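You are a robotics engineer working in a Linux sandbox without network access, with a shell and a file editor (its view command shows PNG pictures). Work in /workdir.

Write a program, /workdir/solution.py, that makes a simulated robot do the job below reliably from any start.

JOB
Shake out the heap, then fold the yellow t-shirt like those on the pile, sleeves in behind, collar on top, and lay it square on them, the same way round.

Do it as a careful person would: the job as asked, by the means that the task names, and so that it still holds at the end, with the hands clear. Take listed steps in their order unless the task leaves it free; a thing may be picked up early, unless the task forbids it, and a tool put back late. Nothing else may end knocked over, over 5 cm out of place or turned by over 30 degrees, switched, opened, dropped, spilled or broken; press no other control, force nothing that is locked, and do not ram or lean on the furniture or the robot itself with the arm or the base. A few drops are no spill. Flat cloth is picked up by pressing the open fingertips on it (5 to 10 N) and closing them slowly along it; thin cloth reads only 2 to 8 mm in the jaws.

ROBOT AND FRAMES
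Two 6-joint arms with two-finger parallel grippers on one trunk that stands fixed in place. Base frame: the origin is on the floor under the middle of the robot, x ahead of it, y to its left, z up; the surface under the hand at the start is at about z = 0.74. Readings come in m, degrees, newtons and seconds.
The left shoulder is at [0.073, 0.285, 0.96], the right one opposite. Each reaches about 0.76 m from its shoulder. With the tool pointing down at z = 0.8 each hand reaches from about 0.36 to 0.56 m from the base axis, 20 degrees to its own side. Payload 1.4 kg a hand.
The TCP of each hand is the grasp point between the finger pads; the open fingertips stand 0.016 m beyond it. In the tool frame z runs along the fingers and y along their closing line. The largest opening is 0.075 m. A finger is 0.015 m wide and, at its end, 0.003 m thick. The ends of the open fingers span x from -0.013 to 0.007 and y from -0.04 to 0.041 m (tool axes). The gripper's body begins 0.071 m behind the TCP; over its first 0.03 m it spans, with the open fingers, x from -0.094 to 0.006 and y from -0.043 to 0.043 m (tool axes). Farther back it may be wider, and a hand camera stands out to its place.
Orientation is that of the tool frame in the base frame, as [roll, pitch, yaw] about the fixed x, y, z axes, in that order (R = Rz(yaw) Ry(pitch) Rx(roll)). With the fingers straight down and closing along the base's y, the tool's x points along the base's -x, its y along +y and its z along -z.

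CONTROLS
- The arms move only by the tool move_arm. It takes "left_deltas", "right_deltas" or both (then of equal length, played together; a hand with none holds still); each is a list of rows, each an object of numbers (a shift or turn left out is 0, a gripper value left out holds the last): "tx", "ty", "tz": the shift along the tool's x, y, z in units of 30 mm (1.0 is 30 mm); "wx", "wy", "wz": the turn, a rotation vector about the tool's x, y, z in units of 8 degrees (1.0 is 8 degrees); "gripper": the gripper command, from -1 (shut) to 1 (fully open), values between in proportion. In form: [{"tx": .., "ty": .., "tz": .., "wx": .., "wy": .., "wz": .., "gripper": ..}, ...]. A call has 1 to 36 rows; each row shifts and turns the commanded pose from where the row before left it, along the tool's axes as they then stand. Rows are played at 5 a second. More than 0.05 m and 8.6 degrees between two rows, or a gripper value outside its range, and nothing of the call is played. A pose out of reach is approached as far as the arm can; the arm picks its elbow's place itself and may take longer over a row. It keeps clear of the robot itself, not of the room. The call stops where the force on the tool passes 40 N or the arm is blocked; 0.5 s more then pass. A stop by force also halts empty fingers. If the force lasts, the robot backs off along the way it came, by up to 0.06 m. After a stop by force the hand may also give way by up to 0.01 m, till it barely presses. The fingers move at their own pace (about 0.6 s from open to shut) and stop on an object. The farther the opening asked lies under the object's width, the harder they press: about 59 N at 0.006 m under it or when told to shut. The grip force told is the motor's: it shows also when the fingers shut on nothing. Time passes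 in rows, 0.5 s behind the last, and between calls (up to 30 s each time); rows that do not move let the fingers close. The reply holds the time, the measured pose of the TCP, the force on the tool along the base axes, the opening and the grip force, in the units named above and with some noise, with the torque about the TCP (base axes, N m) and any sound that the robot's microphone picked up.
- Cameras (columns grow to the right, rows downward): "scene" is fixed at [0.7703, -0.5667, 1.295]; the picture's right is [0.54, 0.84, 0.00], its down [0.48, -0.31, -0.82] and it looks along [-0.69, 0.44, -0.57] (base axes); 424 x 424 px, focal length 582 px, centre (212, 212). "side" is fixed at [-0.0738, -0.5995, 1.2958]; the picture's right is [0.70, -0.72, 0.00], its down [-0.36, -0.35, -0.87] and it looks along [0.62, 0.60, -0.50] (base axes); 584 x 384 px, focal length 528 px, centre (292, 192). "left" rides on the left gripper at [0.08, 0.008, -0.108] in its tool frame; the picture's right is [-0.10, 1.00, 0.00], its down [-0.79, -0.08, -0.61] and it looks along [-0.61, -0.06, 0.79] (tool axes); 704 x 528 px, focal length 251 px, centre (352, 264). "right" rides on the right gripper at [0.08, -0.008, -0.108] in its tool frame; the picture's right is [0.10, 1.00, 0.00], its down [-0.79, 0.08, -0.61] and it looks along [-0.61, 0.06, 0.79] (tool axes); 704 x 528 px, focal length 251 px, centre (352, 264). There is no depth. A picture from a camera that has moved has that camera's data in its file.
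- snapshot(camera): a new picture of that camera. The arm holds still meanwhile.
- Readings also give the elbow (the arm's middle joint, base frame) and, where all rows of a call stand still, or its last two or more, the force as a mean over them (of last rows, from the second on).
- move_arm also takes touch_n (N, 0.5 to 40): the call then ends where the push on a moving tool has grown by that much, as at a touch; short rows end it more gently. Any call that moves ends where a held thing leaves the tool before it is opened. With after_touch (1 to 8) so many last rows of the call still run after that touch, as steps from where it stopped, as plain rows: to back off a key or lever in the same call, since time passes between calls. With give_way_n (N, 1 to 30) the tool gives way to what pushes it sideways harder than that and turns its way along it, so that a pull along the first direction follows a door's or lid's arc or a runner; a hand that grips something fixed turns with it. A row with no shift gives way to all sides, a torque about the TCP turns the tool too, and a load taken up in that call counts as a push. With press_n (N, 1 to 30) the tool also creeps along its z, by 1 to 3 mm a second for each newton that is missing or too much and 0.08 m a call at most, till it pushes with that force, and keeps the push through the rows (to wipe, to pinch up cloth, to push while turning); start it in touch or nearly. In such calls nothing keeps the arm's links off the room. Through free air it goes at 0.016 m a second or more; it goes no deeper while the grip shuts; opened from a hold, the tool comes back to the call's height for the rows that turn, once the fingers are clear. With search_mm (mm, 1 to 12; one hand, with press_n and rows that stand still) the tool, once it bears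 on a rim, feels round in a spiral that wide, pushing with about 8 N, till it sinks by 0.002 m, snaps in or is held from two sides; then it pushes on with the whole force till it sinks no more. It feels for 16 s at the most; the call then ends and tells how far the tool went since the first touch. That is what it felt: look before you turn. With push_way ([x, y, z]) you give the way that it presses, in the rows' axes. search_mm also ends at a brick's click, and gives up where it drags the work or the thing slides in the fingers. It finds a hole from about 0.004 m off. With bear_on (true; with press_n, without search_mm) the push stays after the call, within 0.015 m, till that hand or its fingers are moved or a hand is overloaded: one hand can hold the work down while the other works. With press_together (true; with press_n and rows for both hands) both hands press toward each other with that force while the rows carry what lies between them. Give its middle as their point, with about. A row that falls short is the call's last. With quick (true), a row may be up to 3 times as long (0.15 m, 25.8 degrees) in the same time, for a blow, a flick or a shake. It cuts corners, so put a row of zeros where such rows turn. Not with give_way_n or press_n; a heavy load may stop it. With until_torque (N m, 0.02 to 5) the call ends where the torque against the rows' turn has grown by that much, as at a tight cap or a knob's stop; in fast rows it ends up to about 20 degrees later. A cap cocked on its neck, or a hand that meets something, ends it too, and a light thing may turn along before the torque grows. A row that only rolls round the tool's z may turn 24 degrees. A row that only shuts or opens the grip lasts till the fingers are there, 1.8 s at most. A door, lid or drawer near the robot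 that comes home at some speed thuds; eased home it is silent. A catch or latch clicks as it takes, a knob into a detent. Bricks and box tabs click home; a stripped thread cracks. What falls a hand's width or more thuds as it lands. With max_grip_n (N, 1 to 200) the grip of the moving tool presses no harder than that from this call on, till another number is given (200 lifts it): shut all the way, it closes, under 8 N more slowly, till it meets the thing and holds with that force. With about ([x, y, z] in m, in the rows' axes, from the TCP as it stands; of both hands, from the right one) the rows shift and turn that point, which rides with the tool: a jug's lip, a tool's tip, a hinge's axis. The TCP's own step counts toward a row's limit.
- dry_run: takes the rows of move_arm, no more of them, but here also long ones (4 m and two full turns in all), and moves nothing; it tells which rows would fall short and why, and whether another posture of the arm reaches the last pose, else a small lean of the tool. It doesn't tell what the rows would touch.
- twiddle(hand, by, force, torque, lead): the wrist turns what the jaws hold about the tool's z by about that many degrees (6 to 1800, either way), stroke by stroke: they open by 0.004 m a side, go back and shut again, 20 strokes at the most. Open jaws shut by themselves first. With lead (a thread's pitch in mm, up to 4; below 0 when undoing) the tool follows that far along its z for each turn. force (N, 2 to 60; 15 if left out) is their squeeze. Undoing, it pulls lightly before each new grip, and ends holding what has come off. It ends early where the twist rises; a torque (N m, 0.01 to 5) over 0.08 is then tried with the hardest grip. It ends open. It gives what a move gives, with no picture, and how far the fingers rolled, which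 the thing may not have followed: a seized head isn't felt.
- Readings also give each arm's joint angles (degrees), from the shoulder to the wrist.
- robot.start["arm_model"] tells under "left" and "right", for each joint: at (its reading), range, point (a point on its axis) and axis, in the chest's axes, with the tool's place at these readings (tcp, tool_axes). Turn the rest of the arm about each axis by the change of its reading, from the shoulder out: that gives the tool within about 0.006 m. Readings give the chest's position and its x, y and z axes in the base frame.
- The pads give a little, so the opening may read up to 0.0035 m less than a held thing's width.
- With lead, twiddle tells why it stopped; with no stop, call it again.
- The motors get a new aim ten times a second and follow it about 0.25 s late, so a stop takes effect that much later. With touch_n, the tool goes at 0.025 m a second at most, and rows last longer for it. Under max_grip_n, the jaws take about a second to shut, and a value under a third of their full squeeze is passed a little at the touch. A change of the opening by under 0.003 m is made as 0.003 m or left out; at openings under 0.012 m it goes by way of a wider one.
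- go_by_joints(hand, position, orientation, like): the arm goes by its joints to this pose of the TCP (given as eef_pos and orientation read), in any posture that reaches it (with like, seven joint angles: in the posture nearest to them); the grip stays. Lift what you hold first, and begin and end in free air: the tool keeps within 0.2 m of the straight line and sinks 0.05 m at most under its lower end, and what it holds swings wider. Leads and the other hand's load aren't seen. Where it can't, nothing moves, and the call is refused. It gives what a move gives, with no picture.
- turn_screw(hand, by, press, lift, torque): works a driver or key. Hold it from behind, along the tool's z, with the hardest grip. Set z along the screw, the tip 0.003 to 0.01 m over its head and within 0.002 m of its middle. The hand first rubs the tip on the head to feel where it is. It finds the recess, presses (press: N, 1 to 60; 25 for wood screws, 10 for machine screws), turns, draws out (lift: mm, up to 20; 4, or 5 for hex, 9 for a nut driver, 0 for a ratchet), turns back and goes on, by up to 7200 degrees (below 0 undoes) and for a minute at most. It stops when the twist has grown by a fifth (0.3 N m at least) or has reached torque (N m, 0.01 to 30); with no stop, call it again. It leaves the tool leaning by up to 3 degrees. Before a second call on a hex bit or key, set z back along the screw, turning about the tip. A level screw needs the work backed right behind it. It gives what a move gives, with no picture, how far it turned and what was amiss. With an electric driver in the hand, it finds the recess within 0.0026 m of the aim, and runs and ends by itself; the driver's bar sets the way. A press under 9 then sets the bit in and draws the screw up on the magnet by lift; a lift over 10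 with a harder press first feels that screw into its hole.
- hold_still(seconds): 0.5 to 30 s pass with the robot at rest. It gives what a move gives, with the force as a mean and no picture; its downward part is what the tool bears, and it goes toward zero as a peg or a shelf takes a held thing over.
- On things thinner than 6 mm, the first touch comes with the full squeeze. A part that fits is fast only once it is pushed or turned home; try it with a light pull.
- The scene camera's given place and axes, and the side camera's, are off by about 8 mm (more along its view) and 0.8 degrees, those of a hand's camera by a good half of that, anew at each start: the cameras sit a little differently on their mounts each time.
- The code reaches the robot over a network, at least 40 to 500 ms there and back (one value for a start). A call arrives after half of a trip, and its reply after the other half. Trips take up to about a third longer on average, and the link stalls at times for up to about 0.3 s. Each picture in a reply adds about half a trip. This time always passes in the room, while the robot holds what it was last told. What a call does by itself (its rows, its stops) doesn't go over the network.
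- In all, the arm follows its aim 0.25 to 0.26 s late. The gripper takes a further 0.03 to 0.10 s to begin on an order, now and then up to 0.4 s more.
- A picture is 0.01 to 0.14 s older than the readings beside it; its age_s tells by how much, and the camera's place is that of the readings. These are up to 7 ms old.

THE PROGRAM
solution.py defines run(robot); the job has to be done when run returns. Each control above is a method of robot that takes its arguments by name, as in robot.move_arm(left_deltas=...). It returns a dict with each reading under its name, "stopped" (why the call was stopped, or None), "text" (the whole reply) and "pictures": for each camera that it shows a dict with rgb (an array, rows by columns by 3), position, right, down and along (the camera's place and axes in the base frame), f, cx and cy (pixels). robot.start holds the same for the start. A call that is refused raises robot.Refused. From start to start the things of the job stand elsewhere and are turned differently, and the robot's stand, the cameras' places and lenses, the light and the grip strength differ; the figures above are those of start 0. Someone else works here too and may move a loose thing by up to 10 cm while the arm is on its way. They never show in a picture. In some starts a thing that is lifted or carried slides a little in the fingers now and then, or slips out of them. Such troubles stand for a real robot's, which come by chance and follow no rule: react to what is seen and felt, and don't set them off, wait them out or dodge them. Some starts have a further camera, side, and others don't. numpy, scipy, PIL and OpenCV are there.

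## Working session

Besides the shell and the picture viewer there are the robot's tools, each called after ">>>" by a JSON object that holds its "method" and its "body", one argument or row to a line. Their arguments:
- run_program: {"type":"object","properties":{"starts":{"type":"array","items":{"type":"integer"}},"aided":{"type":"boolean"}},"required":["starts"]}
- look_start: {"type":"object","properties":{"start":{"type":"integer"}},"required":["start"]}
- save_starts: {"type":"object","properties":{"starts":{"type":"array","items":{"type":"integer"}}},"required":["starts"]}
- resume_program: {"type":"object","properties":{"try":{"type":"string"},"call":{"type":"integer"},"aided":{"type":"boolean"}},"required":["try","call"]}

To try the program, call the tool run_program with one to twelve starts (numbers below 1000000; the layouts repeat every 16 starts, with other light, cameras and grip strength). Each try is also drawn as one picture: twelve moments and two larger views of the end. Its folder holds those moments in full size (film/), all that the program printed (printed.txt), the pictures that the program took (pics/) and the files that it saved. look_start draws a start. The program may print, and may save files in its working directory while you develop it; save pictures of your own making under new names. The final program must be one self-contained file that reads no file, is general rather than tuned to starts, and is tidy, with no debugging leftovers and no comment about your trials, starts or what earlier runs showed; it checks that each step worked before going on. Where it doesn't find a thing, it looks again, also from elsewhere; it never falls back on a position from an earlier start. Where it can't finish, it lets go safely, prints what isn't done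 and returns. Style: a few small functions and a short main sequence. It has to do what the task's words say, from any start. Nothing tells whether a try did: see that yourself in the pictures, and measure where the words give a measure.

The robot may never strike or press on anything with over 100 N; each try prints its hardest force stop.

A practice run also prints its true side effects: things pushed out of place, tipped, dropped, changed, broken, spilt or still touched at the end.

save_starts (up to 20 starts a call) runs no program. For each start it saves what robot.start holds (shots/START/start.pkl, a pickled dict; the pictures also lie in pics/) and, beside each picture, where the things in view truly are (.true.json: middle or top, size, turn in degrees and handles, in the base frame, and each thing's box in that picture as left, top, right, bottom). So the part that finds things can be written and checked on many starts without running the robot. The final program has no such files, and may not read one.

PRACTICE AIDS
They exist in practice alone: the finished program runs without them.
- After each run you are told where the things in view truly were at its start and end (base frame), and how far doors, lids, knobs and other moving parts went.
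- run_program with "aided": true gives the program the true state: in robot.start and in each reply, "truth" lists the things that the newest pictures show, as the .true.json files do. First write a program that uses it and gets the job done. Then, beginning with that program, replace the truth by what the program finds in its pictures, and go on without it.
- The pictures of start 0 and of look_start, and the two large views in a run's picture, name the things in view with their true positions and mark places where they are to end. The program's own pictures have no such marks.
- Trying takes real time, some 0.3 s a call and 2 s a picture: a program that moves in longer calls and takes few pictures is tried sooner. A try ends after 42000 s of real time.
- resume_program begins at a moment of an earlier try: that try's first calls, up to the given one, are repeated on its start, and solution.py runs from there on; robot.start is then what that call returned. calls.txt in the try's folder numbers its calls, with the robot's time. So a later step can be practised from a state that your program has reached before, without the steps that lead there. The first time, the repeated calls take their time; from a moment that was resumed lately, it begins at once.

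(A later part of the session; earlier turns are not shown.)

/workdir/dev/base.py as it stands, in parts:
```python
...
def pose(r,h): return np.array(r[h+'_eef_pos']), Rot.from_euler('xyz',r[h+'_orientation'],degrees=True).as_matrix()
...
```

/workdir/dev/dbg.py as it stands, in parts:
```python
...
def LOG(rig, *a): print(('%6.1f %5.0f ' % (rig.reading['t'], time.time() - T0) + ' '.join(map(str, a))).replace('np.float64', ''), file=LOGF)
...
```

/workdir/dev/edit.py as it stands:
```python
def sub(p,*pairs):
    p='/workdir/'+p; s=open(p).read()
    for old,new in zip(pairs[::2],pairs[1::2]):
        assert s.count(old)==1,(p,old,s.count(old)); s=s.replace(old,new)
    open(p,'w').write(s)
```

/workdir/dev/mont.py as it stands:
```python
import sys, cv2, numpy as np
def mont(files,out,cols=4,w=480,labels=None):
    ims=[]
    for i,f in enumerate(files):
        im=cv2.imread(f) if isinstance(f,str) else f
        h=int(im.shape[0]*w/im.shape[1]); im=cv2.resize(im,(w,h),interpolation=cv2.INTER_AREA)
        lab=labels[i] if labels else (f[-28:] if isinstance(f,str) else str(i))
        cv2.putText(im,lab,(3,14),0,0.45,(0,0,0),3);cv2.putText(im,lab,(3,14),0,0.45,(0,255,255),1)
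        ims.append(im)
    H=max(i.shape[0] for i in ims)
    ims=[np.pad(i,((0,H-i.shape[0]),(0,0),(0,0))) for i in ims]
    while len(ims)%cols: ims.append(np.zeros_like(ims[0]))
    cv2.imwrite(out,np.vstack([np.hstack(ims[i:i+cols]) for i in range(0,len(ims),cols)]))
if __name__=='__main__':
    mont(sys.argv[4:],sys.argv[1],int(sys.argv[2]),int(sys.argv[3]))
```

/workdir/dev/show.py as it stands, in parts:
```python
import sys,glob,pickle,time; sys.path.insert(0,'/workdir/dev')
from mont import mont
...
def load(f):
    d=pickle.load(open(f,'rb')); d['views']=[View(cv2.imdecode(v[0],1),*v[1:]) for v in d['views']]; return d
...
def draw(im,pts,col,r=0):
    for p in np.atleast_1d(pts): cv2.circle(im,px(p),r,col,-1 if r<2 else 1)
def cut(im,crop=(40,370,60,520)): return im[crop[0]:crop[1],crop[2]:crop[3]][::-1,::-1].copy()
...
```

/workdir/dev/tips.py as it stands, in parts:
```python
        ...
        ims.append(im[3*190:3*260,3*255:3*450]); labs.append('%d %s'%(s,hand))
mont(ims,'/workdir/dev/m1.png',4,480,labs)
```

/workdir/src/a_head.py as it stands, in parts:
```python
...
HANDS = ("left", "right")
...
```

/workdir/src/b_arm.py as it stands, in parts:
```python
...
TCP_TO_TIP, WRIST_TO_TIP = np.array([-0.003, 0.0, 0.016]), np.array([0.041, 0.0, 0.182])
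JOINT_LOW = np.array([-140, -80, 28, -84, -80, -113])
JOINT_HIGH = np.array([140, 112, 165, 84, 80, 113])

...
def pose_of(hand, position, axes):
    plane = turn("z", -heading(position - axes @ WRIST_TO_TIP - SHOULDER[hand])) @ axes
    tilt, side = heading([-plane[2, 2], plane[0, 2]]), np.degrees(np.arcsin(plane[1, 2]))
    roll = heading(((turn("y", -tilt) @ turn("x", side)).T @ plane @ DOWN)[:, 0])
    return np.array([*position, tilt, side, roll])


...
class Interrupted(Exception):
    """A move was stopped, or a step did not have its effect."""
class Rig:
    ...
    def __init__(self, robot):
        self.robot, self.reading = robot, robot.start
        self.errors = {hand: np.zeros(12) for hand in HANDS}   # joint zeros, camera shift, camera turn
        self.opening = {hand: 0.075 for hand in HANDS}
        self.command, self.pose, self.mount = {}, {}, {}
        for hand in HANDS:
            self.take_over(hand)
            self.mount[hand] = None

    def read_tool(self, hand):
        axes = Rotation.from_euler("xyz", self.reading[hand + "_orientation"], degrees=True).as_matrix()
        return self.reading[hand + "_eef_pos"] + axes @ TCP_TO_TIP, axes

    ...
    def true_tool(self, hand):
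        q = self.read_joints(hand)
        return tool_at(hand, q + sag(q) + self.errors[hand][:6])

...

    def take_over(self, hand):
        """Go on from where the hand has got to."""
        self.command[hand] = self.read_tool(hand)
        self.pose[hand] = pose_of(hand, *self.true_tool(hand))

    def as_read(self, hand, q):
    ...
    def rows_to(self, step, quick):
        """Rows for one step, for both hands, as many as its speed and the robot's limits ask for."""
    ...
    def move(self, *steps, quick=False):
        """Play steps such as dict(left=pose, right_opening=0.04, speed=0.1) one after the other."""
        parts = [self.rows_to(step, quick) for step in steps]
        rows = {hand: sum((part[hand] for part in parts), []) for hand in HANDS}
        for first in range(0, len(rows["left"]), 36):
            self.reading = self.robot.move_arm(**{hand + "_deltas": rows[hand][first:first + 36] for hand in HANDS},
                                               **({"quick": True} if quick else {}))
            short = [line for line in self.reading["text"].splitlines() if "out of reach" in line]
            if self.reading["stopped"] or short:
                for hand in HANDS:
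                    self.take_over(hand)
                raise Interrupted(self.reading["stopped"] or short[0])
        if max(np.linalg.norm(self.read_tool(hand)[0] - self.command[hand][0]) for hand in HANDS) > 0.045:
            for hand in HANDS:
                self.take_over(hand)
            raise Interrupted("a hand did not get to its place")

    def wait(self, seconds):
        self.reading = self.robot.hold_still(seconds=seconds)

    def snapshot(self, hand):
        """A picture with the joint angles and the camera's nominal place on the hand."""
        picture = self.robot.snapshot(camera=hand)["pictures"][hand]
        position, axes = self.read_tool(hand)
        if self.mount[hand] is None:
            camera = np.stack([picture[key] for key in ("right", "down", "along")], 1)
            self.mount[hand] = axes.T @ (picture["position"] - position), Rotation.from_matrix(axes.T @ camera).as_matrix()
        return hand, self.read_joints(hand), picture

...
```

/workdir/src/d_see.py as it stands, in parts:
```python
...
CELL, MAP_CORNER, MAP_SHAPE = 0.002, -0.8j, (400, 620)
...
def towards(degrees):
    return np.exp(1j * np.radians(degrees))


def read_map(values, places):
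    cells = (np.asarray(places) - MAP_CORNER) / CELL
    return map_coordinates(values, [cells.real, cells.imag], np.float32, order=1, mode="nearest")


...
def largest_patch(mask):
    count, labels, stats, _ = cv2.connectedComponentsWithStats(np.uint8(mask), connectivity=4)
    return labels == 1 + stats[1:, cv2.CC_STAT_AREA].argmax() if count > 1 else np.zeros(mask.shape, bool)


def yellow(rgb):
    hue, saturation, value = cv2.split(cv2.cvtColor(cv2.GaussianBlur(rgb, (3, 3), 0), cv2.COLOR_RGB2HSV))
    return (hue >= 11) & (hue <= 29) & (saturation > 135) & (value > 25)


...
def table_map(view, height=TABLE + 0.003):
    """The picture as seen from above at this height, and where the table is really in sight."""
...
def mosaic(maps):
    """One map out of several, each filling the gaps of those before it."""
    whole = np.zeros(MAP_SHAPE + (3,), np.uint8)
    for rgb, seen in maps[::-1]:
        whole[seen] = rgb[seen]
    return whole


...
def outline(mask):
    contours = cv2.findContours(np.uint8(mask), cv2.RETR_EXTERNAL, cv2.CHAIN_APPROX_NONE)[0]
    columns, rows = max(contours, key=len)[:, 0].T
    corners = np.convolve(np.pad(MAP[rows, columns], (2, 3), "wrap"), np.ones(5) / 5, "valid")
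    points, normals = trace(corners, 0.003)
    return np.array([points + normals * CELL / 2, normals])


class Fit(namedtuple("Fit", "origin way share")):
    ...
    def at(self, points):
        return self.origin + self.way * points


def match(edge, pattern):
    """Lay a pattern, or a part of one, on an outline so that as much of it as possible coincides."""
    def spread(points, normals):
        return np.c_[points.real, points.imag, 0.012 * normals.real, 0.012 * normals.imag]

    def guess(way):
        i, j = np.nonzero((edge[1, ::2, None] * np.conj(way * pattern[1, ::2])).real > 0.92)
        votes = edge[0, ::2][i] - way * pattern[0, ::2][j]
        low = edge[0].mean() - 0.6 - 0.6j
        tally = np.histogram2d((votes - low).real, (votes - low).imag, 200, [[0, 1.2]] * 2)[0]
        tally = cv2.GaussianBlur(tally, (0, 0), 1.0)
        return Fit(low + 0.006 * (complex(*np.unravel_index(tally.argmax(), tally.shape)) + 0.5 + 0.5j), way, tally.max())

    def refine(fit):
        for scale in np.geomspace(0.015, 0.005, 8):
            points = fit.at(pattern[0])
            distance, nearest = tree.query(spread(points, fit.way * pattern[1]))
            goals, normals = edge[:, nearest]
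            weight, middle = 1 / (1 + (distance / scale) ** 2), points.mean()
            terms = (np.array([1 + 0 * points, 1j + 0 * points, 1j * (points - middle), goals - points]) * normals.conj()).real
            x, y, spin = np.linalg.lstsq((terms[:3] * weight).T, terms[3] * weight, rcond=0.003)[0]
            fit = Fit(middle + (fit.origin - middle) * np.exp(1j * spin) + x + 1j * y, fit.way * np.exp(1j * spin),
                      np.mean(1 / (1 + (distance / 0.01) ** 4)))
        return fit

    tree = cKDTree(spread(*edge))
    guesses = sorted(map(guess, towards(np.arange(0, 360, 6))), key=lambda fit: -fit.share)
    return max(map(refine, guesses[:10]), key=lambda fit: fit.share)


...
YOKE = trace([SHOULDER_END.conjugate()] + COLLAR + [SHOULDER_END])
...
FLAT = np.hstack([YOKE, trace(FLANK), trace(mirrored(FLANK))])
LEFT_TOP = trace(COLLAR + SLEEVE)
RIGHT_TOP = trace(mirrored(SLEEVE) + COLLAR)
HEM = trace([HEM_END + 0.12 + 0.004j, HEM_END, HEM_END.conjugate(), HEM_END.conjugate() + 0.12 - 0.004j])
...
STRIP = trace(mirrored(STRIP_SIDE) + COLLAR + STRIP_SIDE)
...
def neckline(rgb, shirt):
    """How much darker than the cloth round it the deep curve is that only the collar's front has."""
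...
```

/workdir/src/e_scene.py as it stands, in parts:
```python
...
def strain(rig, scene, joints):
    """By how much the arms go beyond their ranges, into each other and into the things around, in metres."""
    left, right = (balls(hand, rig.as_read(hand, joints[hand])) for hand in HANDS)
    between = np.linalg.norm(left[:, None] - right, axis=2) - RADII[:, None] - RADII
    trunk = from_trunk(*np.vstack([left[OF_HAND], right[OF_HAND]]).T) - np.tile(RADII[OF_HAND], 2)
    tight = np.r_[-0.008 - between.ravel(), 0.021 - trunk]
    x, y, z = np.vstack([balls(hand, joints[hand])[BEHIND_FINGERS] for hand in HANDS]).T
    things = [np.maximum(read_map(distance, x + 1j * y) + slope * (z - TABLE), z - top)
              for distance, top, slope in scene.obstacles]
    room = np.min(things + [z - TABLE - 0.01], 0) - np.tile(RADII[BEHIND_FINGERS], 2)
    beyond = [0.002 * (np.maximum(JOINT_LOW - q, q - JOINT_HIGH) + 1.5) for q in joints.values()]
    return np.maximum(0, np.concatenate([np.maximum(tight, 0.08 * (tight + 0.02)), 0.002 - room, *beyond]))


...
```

```bash
cd /workdir && cp -r src /workdir/dev/src_ctx5
python3 - <<'E'
exec(open('dev/edit.py').read())
sub('src/b_arm.py',
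'[-140, -80, 28, -84, -80, -113]','[-140, -80, 35, -83, -80, -113]',
'[140, 112, 165, 84, 80, 113]','[140, 112, 165, 83, 80, 113]',
'''        self.command, self.pose, self.mount = {}, {}, {}
        for hand in HANDS:
            self.take_over(hand)
            self.mount[hand] = None
''','''        self.mount, self.adrift = {}, False
        self.take_over()
''',
'''    def take_over(self, hand):
        """Go on from where the hand has got to."""
        self.command[hand] = self.read_tool(hand)
        self.pose[hand] = pose_of(hand, *self.true_tool(hand))
''','''    def take_over(self):
        """Go on from where the hands have got to."""
        self.command = {hand: self.read_tool(hand) for hand in HANDS}
        self.pose = {hand: pose_of(hand, *self.true_tool(hand)) for hand in HANDS}

    def anchor(self):
        """A stop leaves the commanded poses in doubt; set them to those that are read."""
        self.wait(0.5)
        self.take_over()
        self.adrift = False
        for hand in HANDS:
            try:
                self.robot.go_by_joints(hand=hand, position=self.reading[hand + "_eef_pos"], like=self.reading[hand + "_joint angles"],
                                        orientation=self.reading[hand + "_orientation"])
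            except self.robot.Refused as refusal:
                LOG(self, 'anchor refused', refusal)
                self.adrift = True

    def interrupt(self, reason):
        self.anchor()
        raise Interrupted(reason)
''',
'''        parts = [self.rows_to(step, quick) for step in steps]
''','''        if self.adrift:
            self.anchor()
        parts = [self.rows_to(step, quick) for step in steps]
''',
'''                for hand in HANDS:
                    self.take_over(hand)
                raise Interrupted(self.reading["stopped"] or short[0])
''','''                self.interrupt(self.reading["stopped"] or short[0])
''',
'''            for hand in HANDS:
                self.take_over(hand)
            raise Interrupted("a hand did not get to its place")
''','''            self.interrupt("a hand did not get to its place")
''',
'if self.mount[hand] is None:','if hand not in self.mount:')
sub('src/d_see.py',
'def match(edge, pattern):','def match(edge, pattern, headings=(-180, 180)):',
'np.arange(0, 360, 6)','np.arange(*headings, 6)')
sub('src/e_scene.py','0.021 - trunk','0.025 - trunk')
E
cat > dev/states.py <<'E'
import sys; sys.path.insert(0,'/workdir/dev')
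from show import *
ims=[];labs=[]
for f in sys.argv[1:]:
    D=load(f); maps=[table_map(v) for v in D['views']]; rgb=mosaic(maps[1:]+maps[:1]); m=largest_patch(yellow(rgb)); e=outline(m)
    F=dict(F=match(e,FLAT,(-50,51)),Y=match(e,YOKE,(-60,61)),H=match(e,HEM,(110,271)),L=match(e,LEFT_TOP,(-80,101)),R=match(e,RIGHT_TOP,(-80,101)))
    im=rgb[...,::-1].copy(); k=max('FHLR',key=lambda k:F[k].share)
    draw(im,F[k].at(dict(F=FLAT,H=HEM,L=LEFT_TOP,R=RIGHT_TOP)[k][0]),(255,0,0),1); im=cut(im,(70,340,110,440))
    cv2.putText(im,' '.join('%s%d'%(k,100*v.share) for k,v in F.items()),(2,245),0,.6,(0,0,0),2)
    cv2.putText(im,'a%d n%d h%d'%(m.sum()*.004,1e3*max(neckline(r,F[k]) for r,_ in maps[:2]),np.angle(F[k].way,deg=1)),(2,265),0,.6,(0,0,200),2)
    ims.append(im); labs.append(f[5:].replace('start','').replace('after_','')[:-4])
mont(ims,'/workdir/dev/m1.png',8,245,labs)
E
python3 dev/states.py $(ls runs/009_start*/d*_after_{shake,sleeves,flat}.pkl runs/011_start*/d*_after_{sleeves,flat}.pkl runs/02[0-3]*/d*_after_flat.pkl| sort -t_ -k4,4 -s)
```

```text
(no output)
```

View /workdir/dev/m1.png

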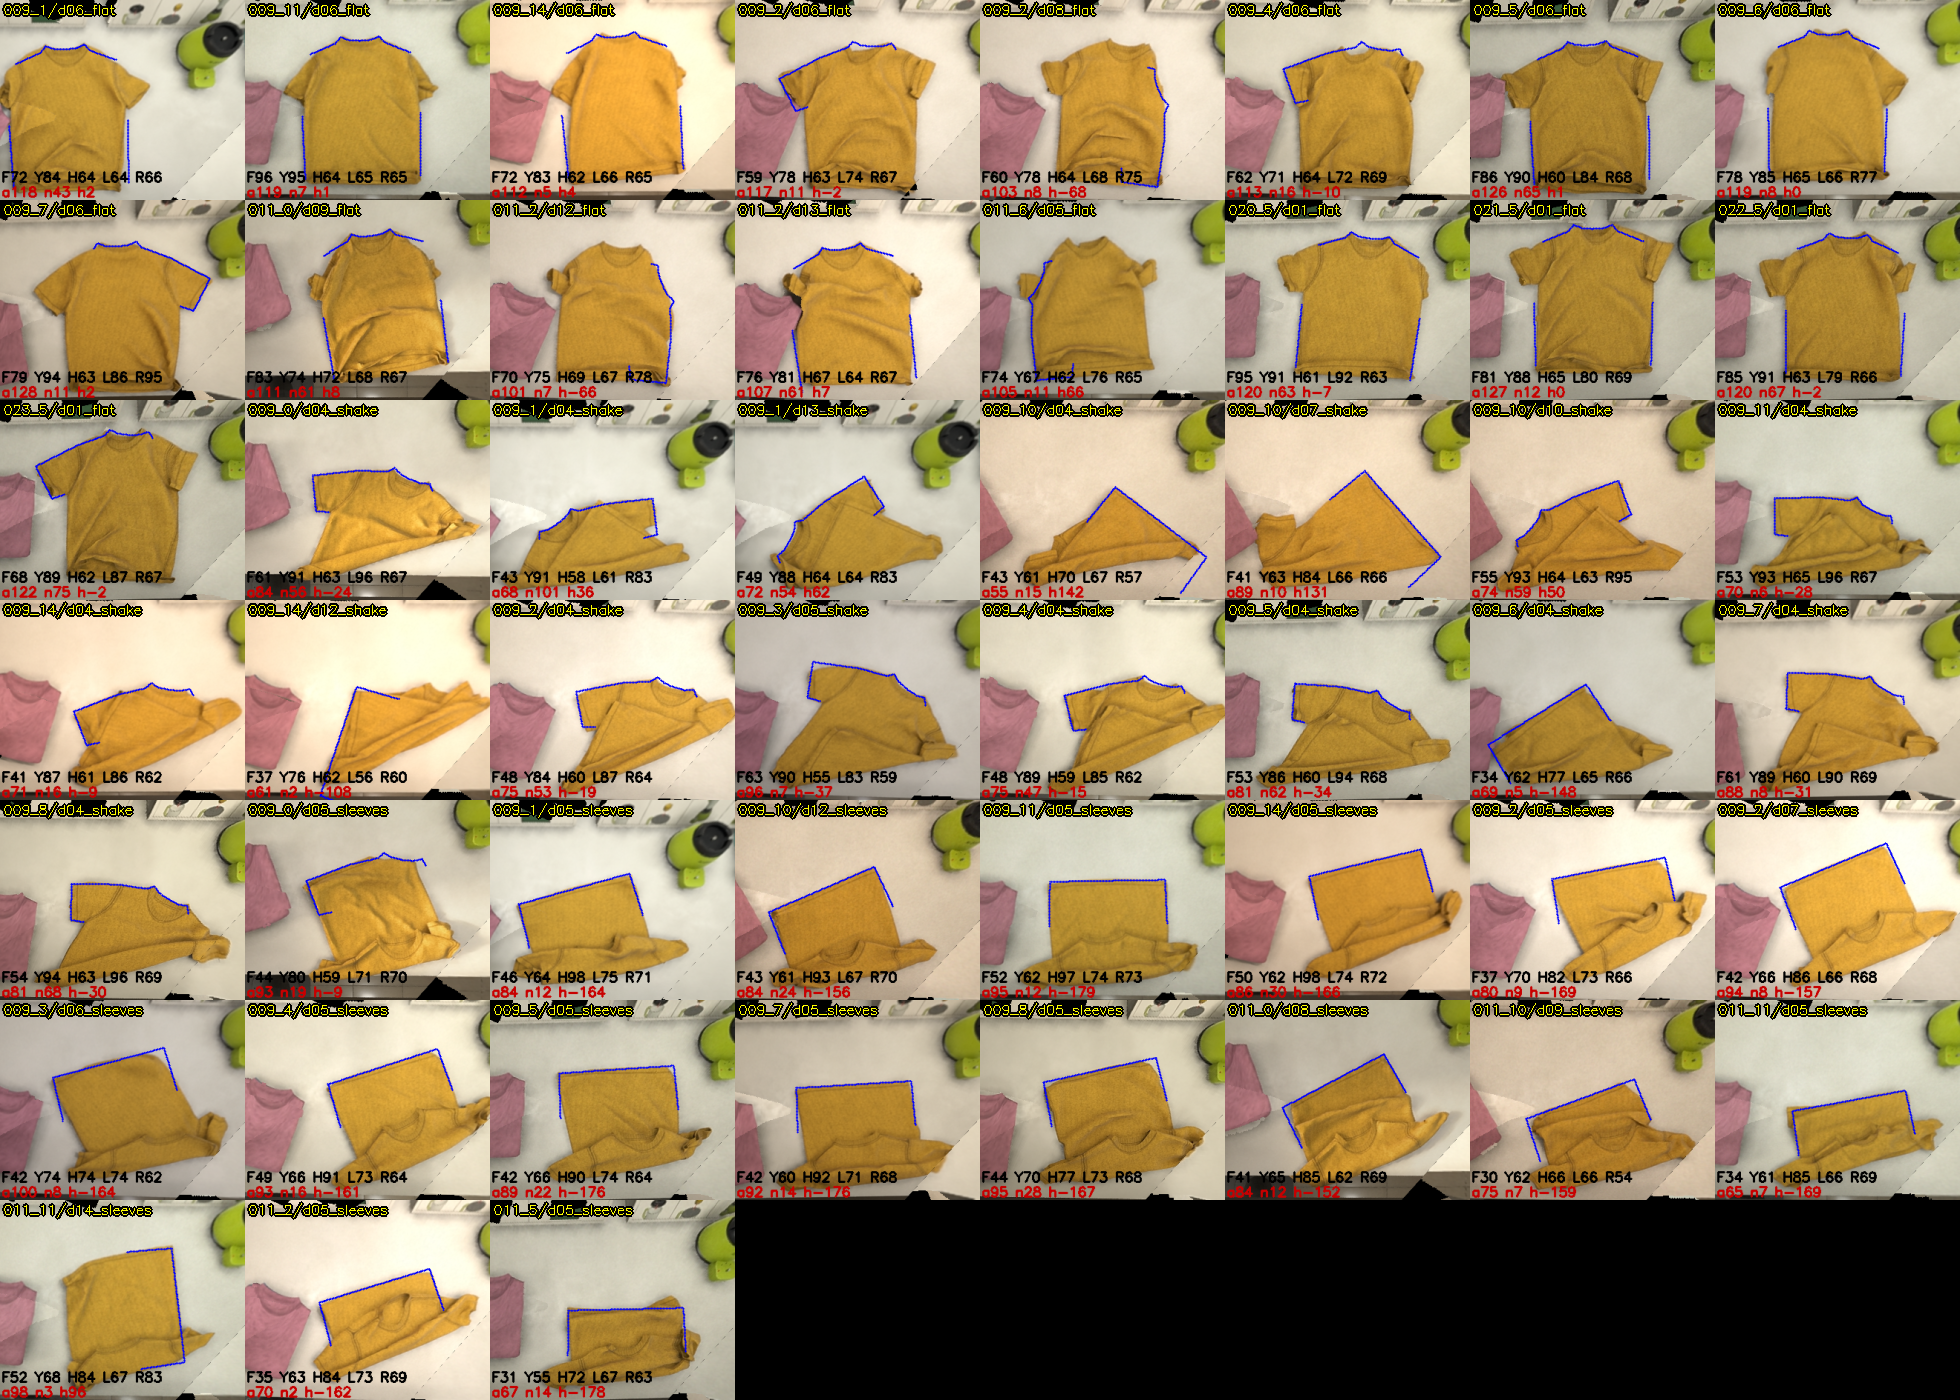

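```bash
cd /workdir && cat > dev/neck.py <<'E'
import sys; sys.path.insert(0,'/workdir/dev')
from show import *
def neck(rgb, shirt):
    light = np.log(cv2.GaussianBlur(np.float32(rgb[..., :2]).sum(2), (0, 0), 0.6) + 8)
    light[~yellow(rgb)] = np.nan
    rays = -shirt.way * towards(np.linspace(-60, 60, 48))
    centres = shirt.at(np.arange(-0.03, 0.026, 0.0015)[:, None] + 1j * np.arange(-0.036, 0.037, 0.0015)).ravel()
    radii=np.arange(0.035, 0.0651, 0.0025)
    rings = read_map(light, centres[:, None, None] + radii[:, None] * rays)
    dark = np.nan_to_num((rings[:, :-4] + rings[:, 4:]) / 2 - rings[:, 2:-2]).reshape(len(centres), -1, 6, 8).mean(3)
    dark = np.sort(dark)[..., 1]
    i,j=np.unravel_index(dark.argmax(),dark.shape)
    return dark.max(),centres[i],radii[j+2],rays
ims=[];labs=[]
for f in sys.argv[1:]:
    D=load(f); maps=[table_map(v) for v in D['views']]; rgb=mosaic(maps[1:]+maps[:1]); m=largest_patch(yellow(rgb)); e=outline(m)
    if 'flat' in f: F=match(e,FLAT,(-50,51))
    elif 'sides' in f: F=match(e,STRIP,(-50,51))
    else:
        F=max(match(e,LEFT_TOP,(-80,101)),match(e,RIGHT_TOP,(-80,101)),key=lambda f:f.share)
        if F.share<.78: continue
    t=time.time(); N=[neck(r,F) for r,_ in maps]; t=time.time()-t
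    im=cv2.resize(maps[0][0][...,::-1],None,fx=3,fy=3,interpolation=cv2.INTER_CUBIC)
    P=lambda p:(int(round((p-MAP_CORNER).imag/CELL*3+1)),int(round(p.real/CELL*3+1)))
    for (s,c,r,rays),col in zip(N,[(0,0,255),(255,0,0),(0,160,0)]):
        cv2.circle(im,P(c),2,col,-1)
        for q in (c+r*rays)[::6]: cv2.circle(im,P(q),1,col,-1)
    u,v=P(F.at(-.03)); im=im[v-100:v+100,u-130:u+130][::-1,::-1].copy()
    cv2.putText(im,' '.join('%d'%(1e3*n[0]) for n in N)+' r%d'%(1e3*N[0][2])+' o%d'%(1e3*max(neckline(r,F) for r,_ in maps[:2])),(2,195),0,.6,(0,0,0),2)
    ims.append(im); labs.append(f[5:].replace('start','').replace('after_','')[:-4])
print(t); mont(ims,'/workdir/dev/m1.png',8,245,labs)
E
python3 dev/neck.py $(ls runs/009_start*/d*_after_{shake,flat}.pkl runs/011_start*/d*_after_{shake,flat,sides}.pkl runs/0{16,20,21,22,23}*/d*_after_{flat,sides}.pkl 2>/dev/null| sort -t_ -k4,4 -s)
```

```text
0.12671184539794922
```

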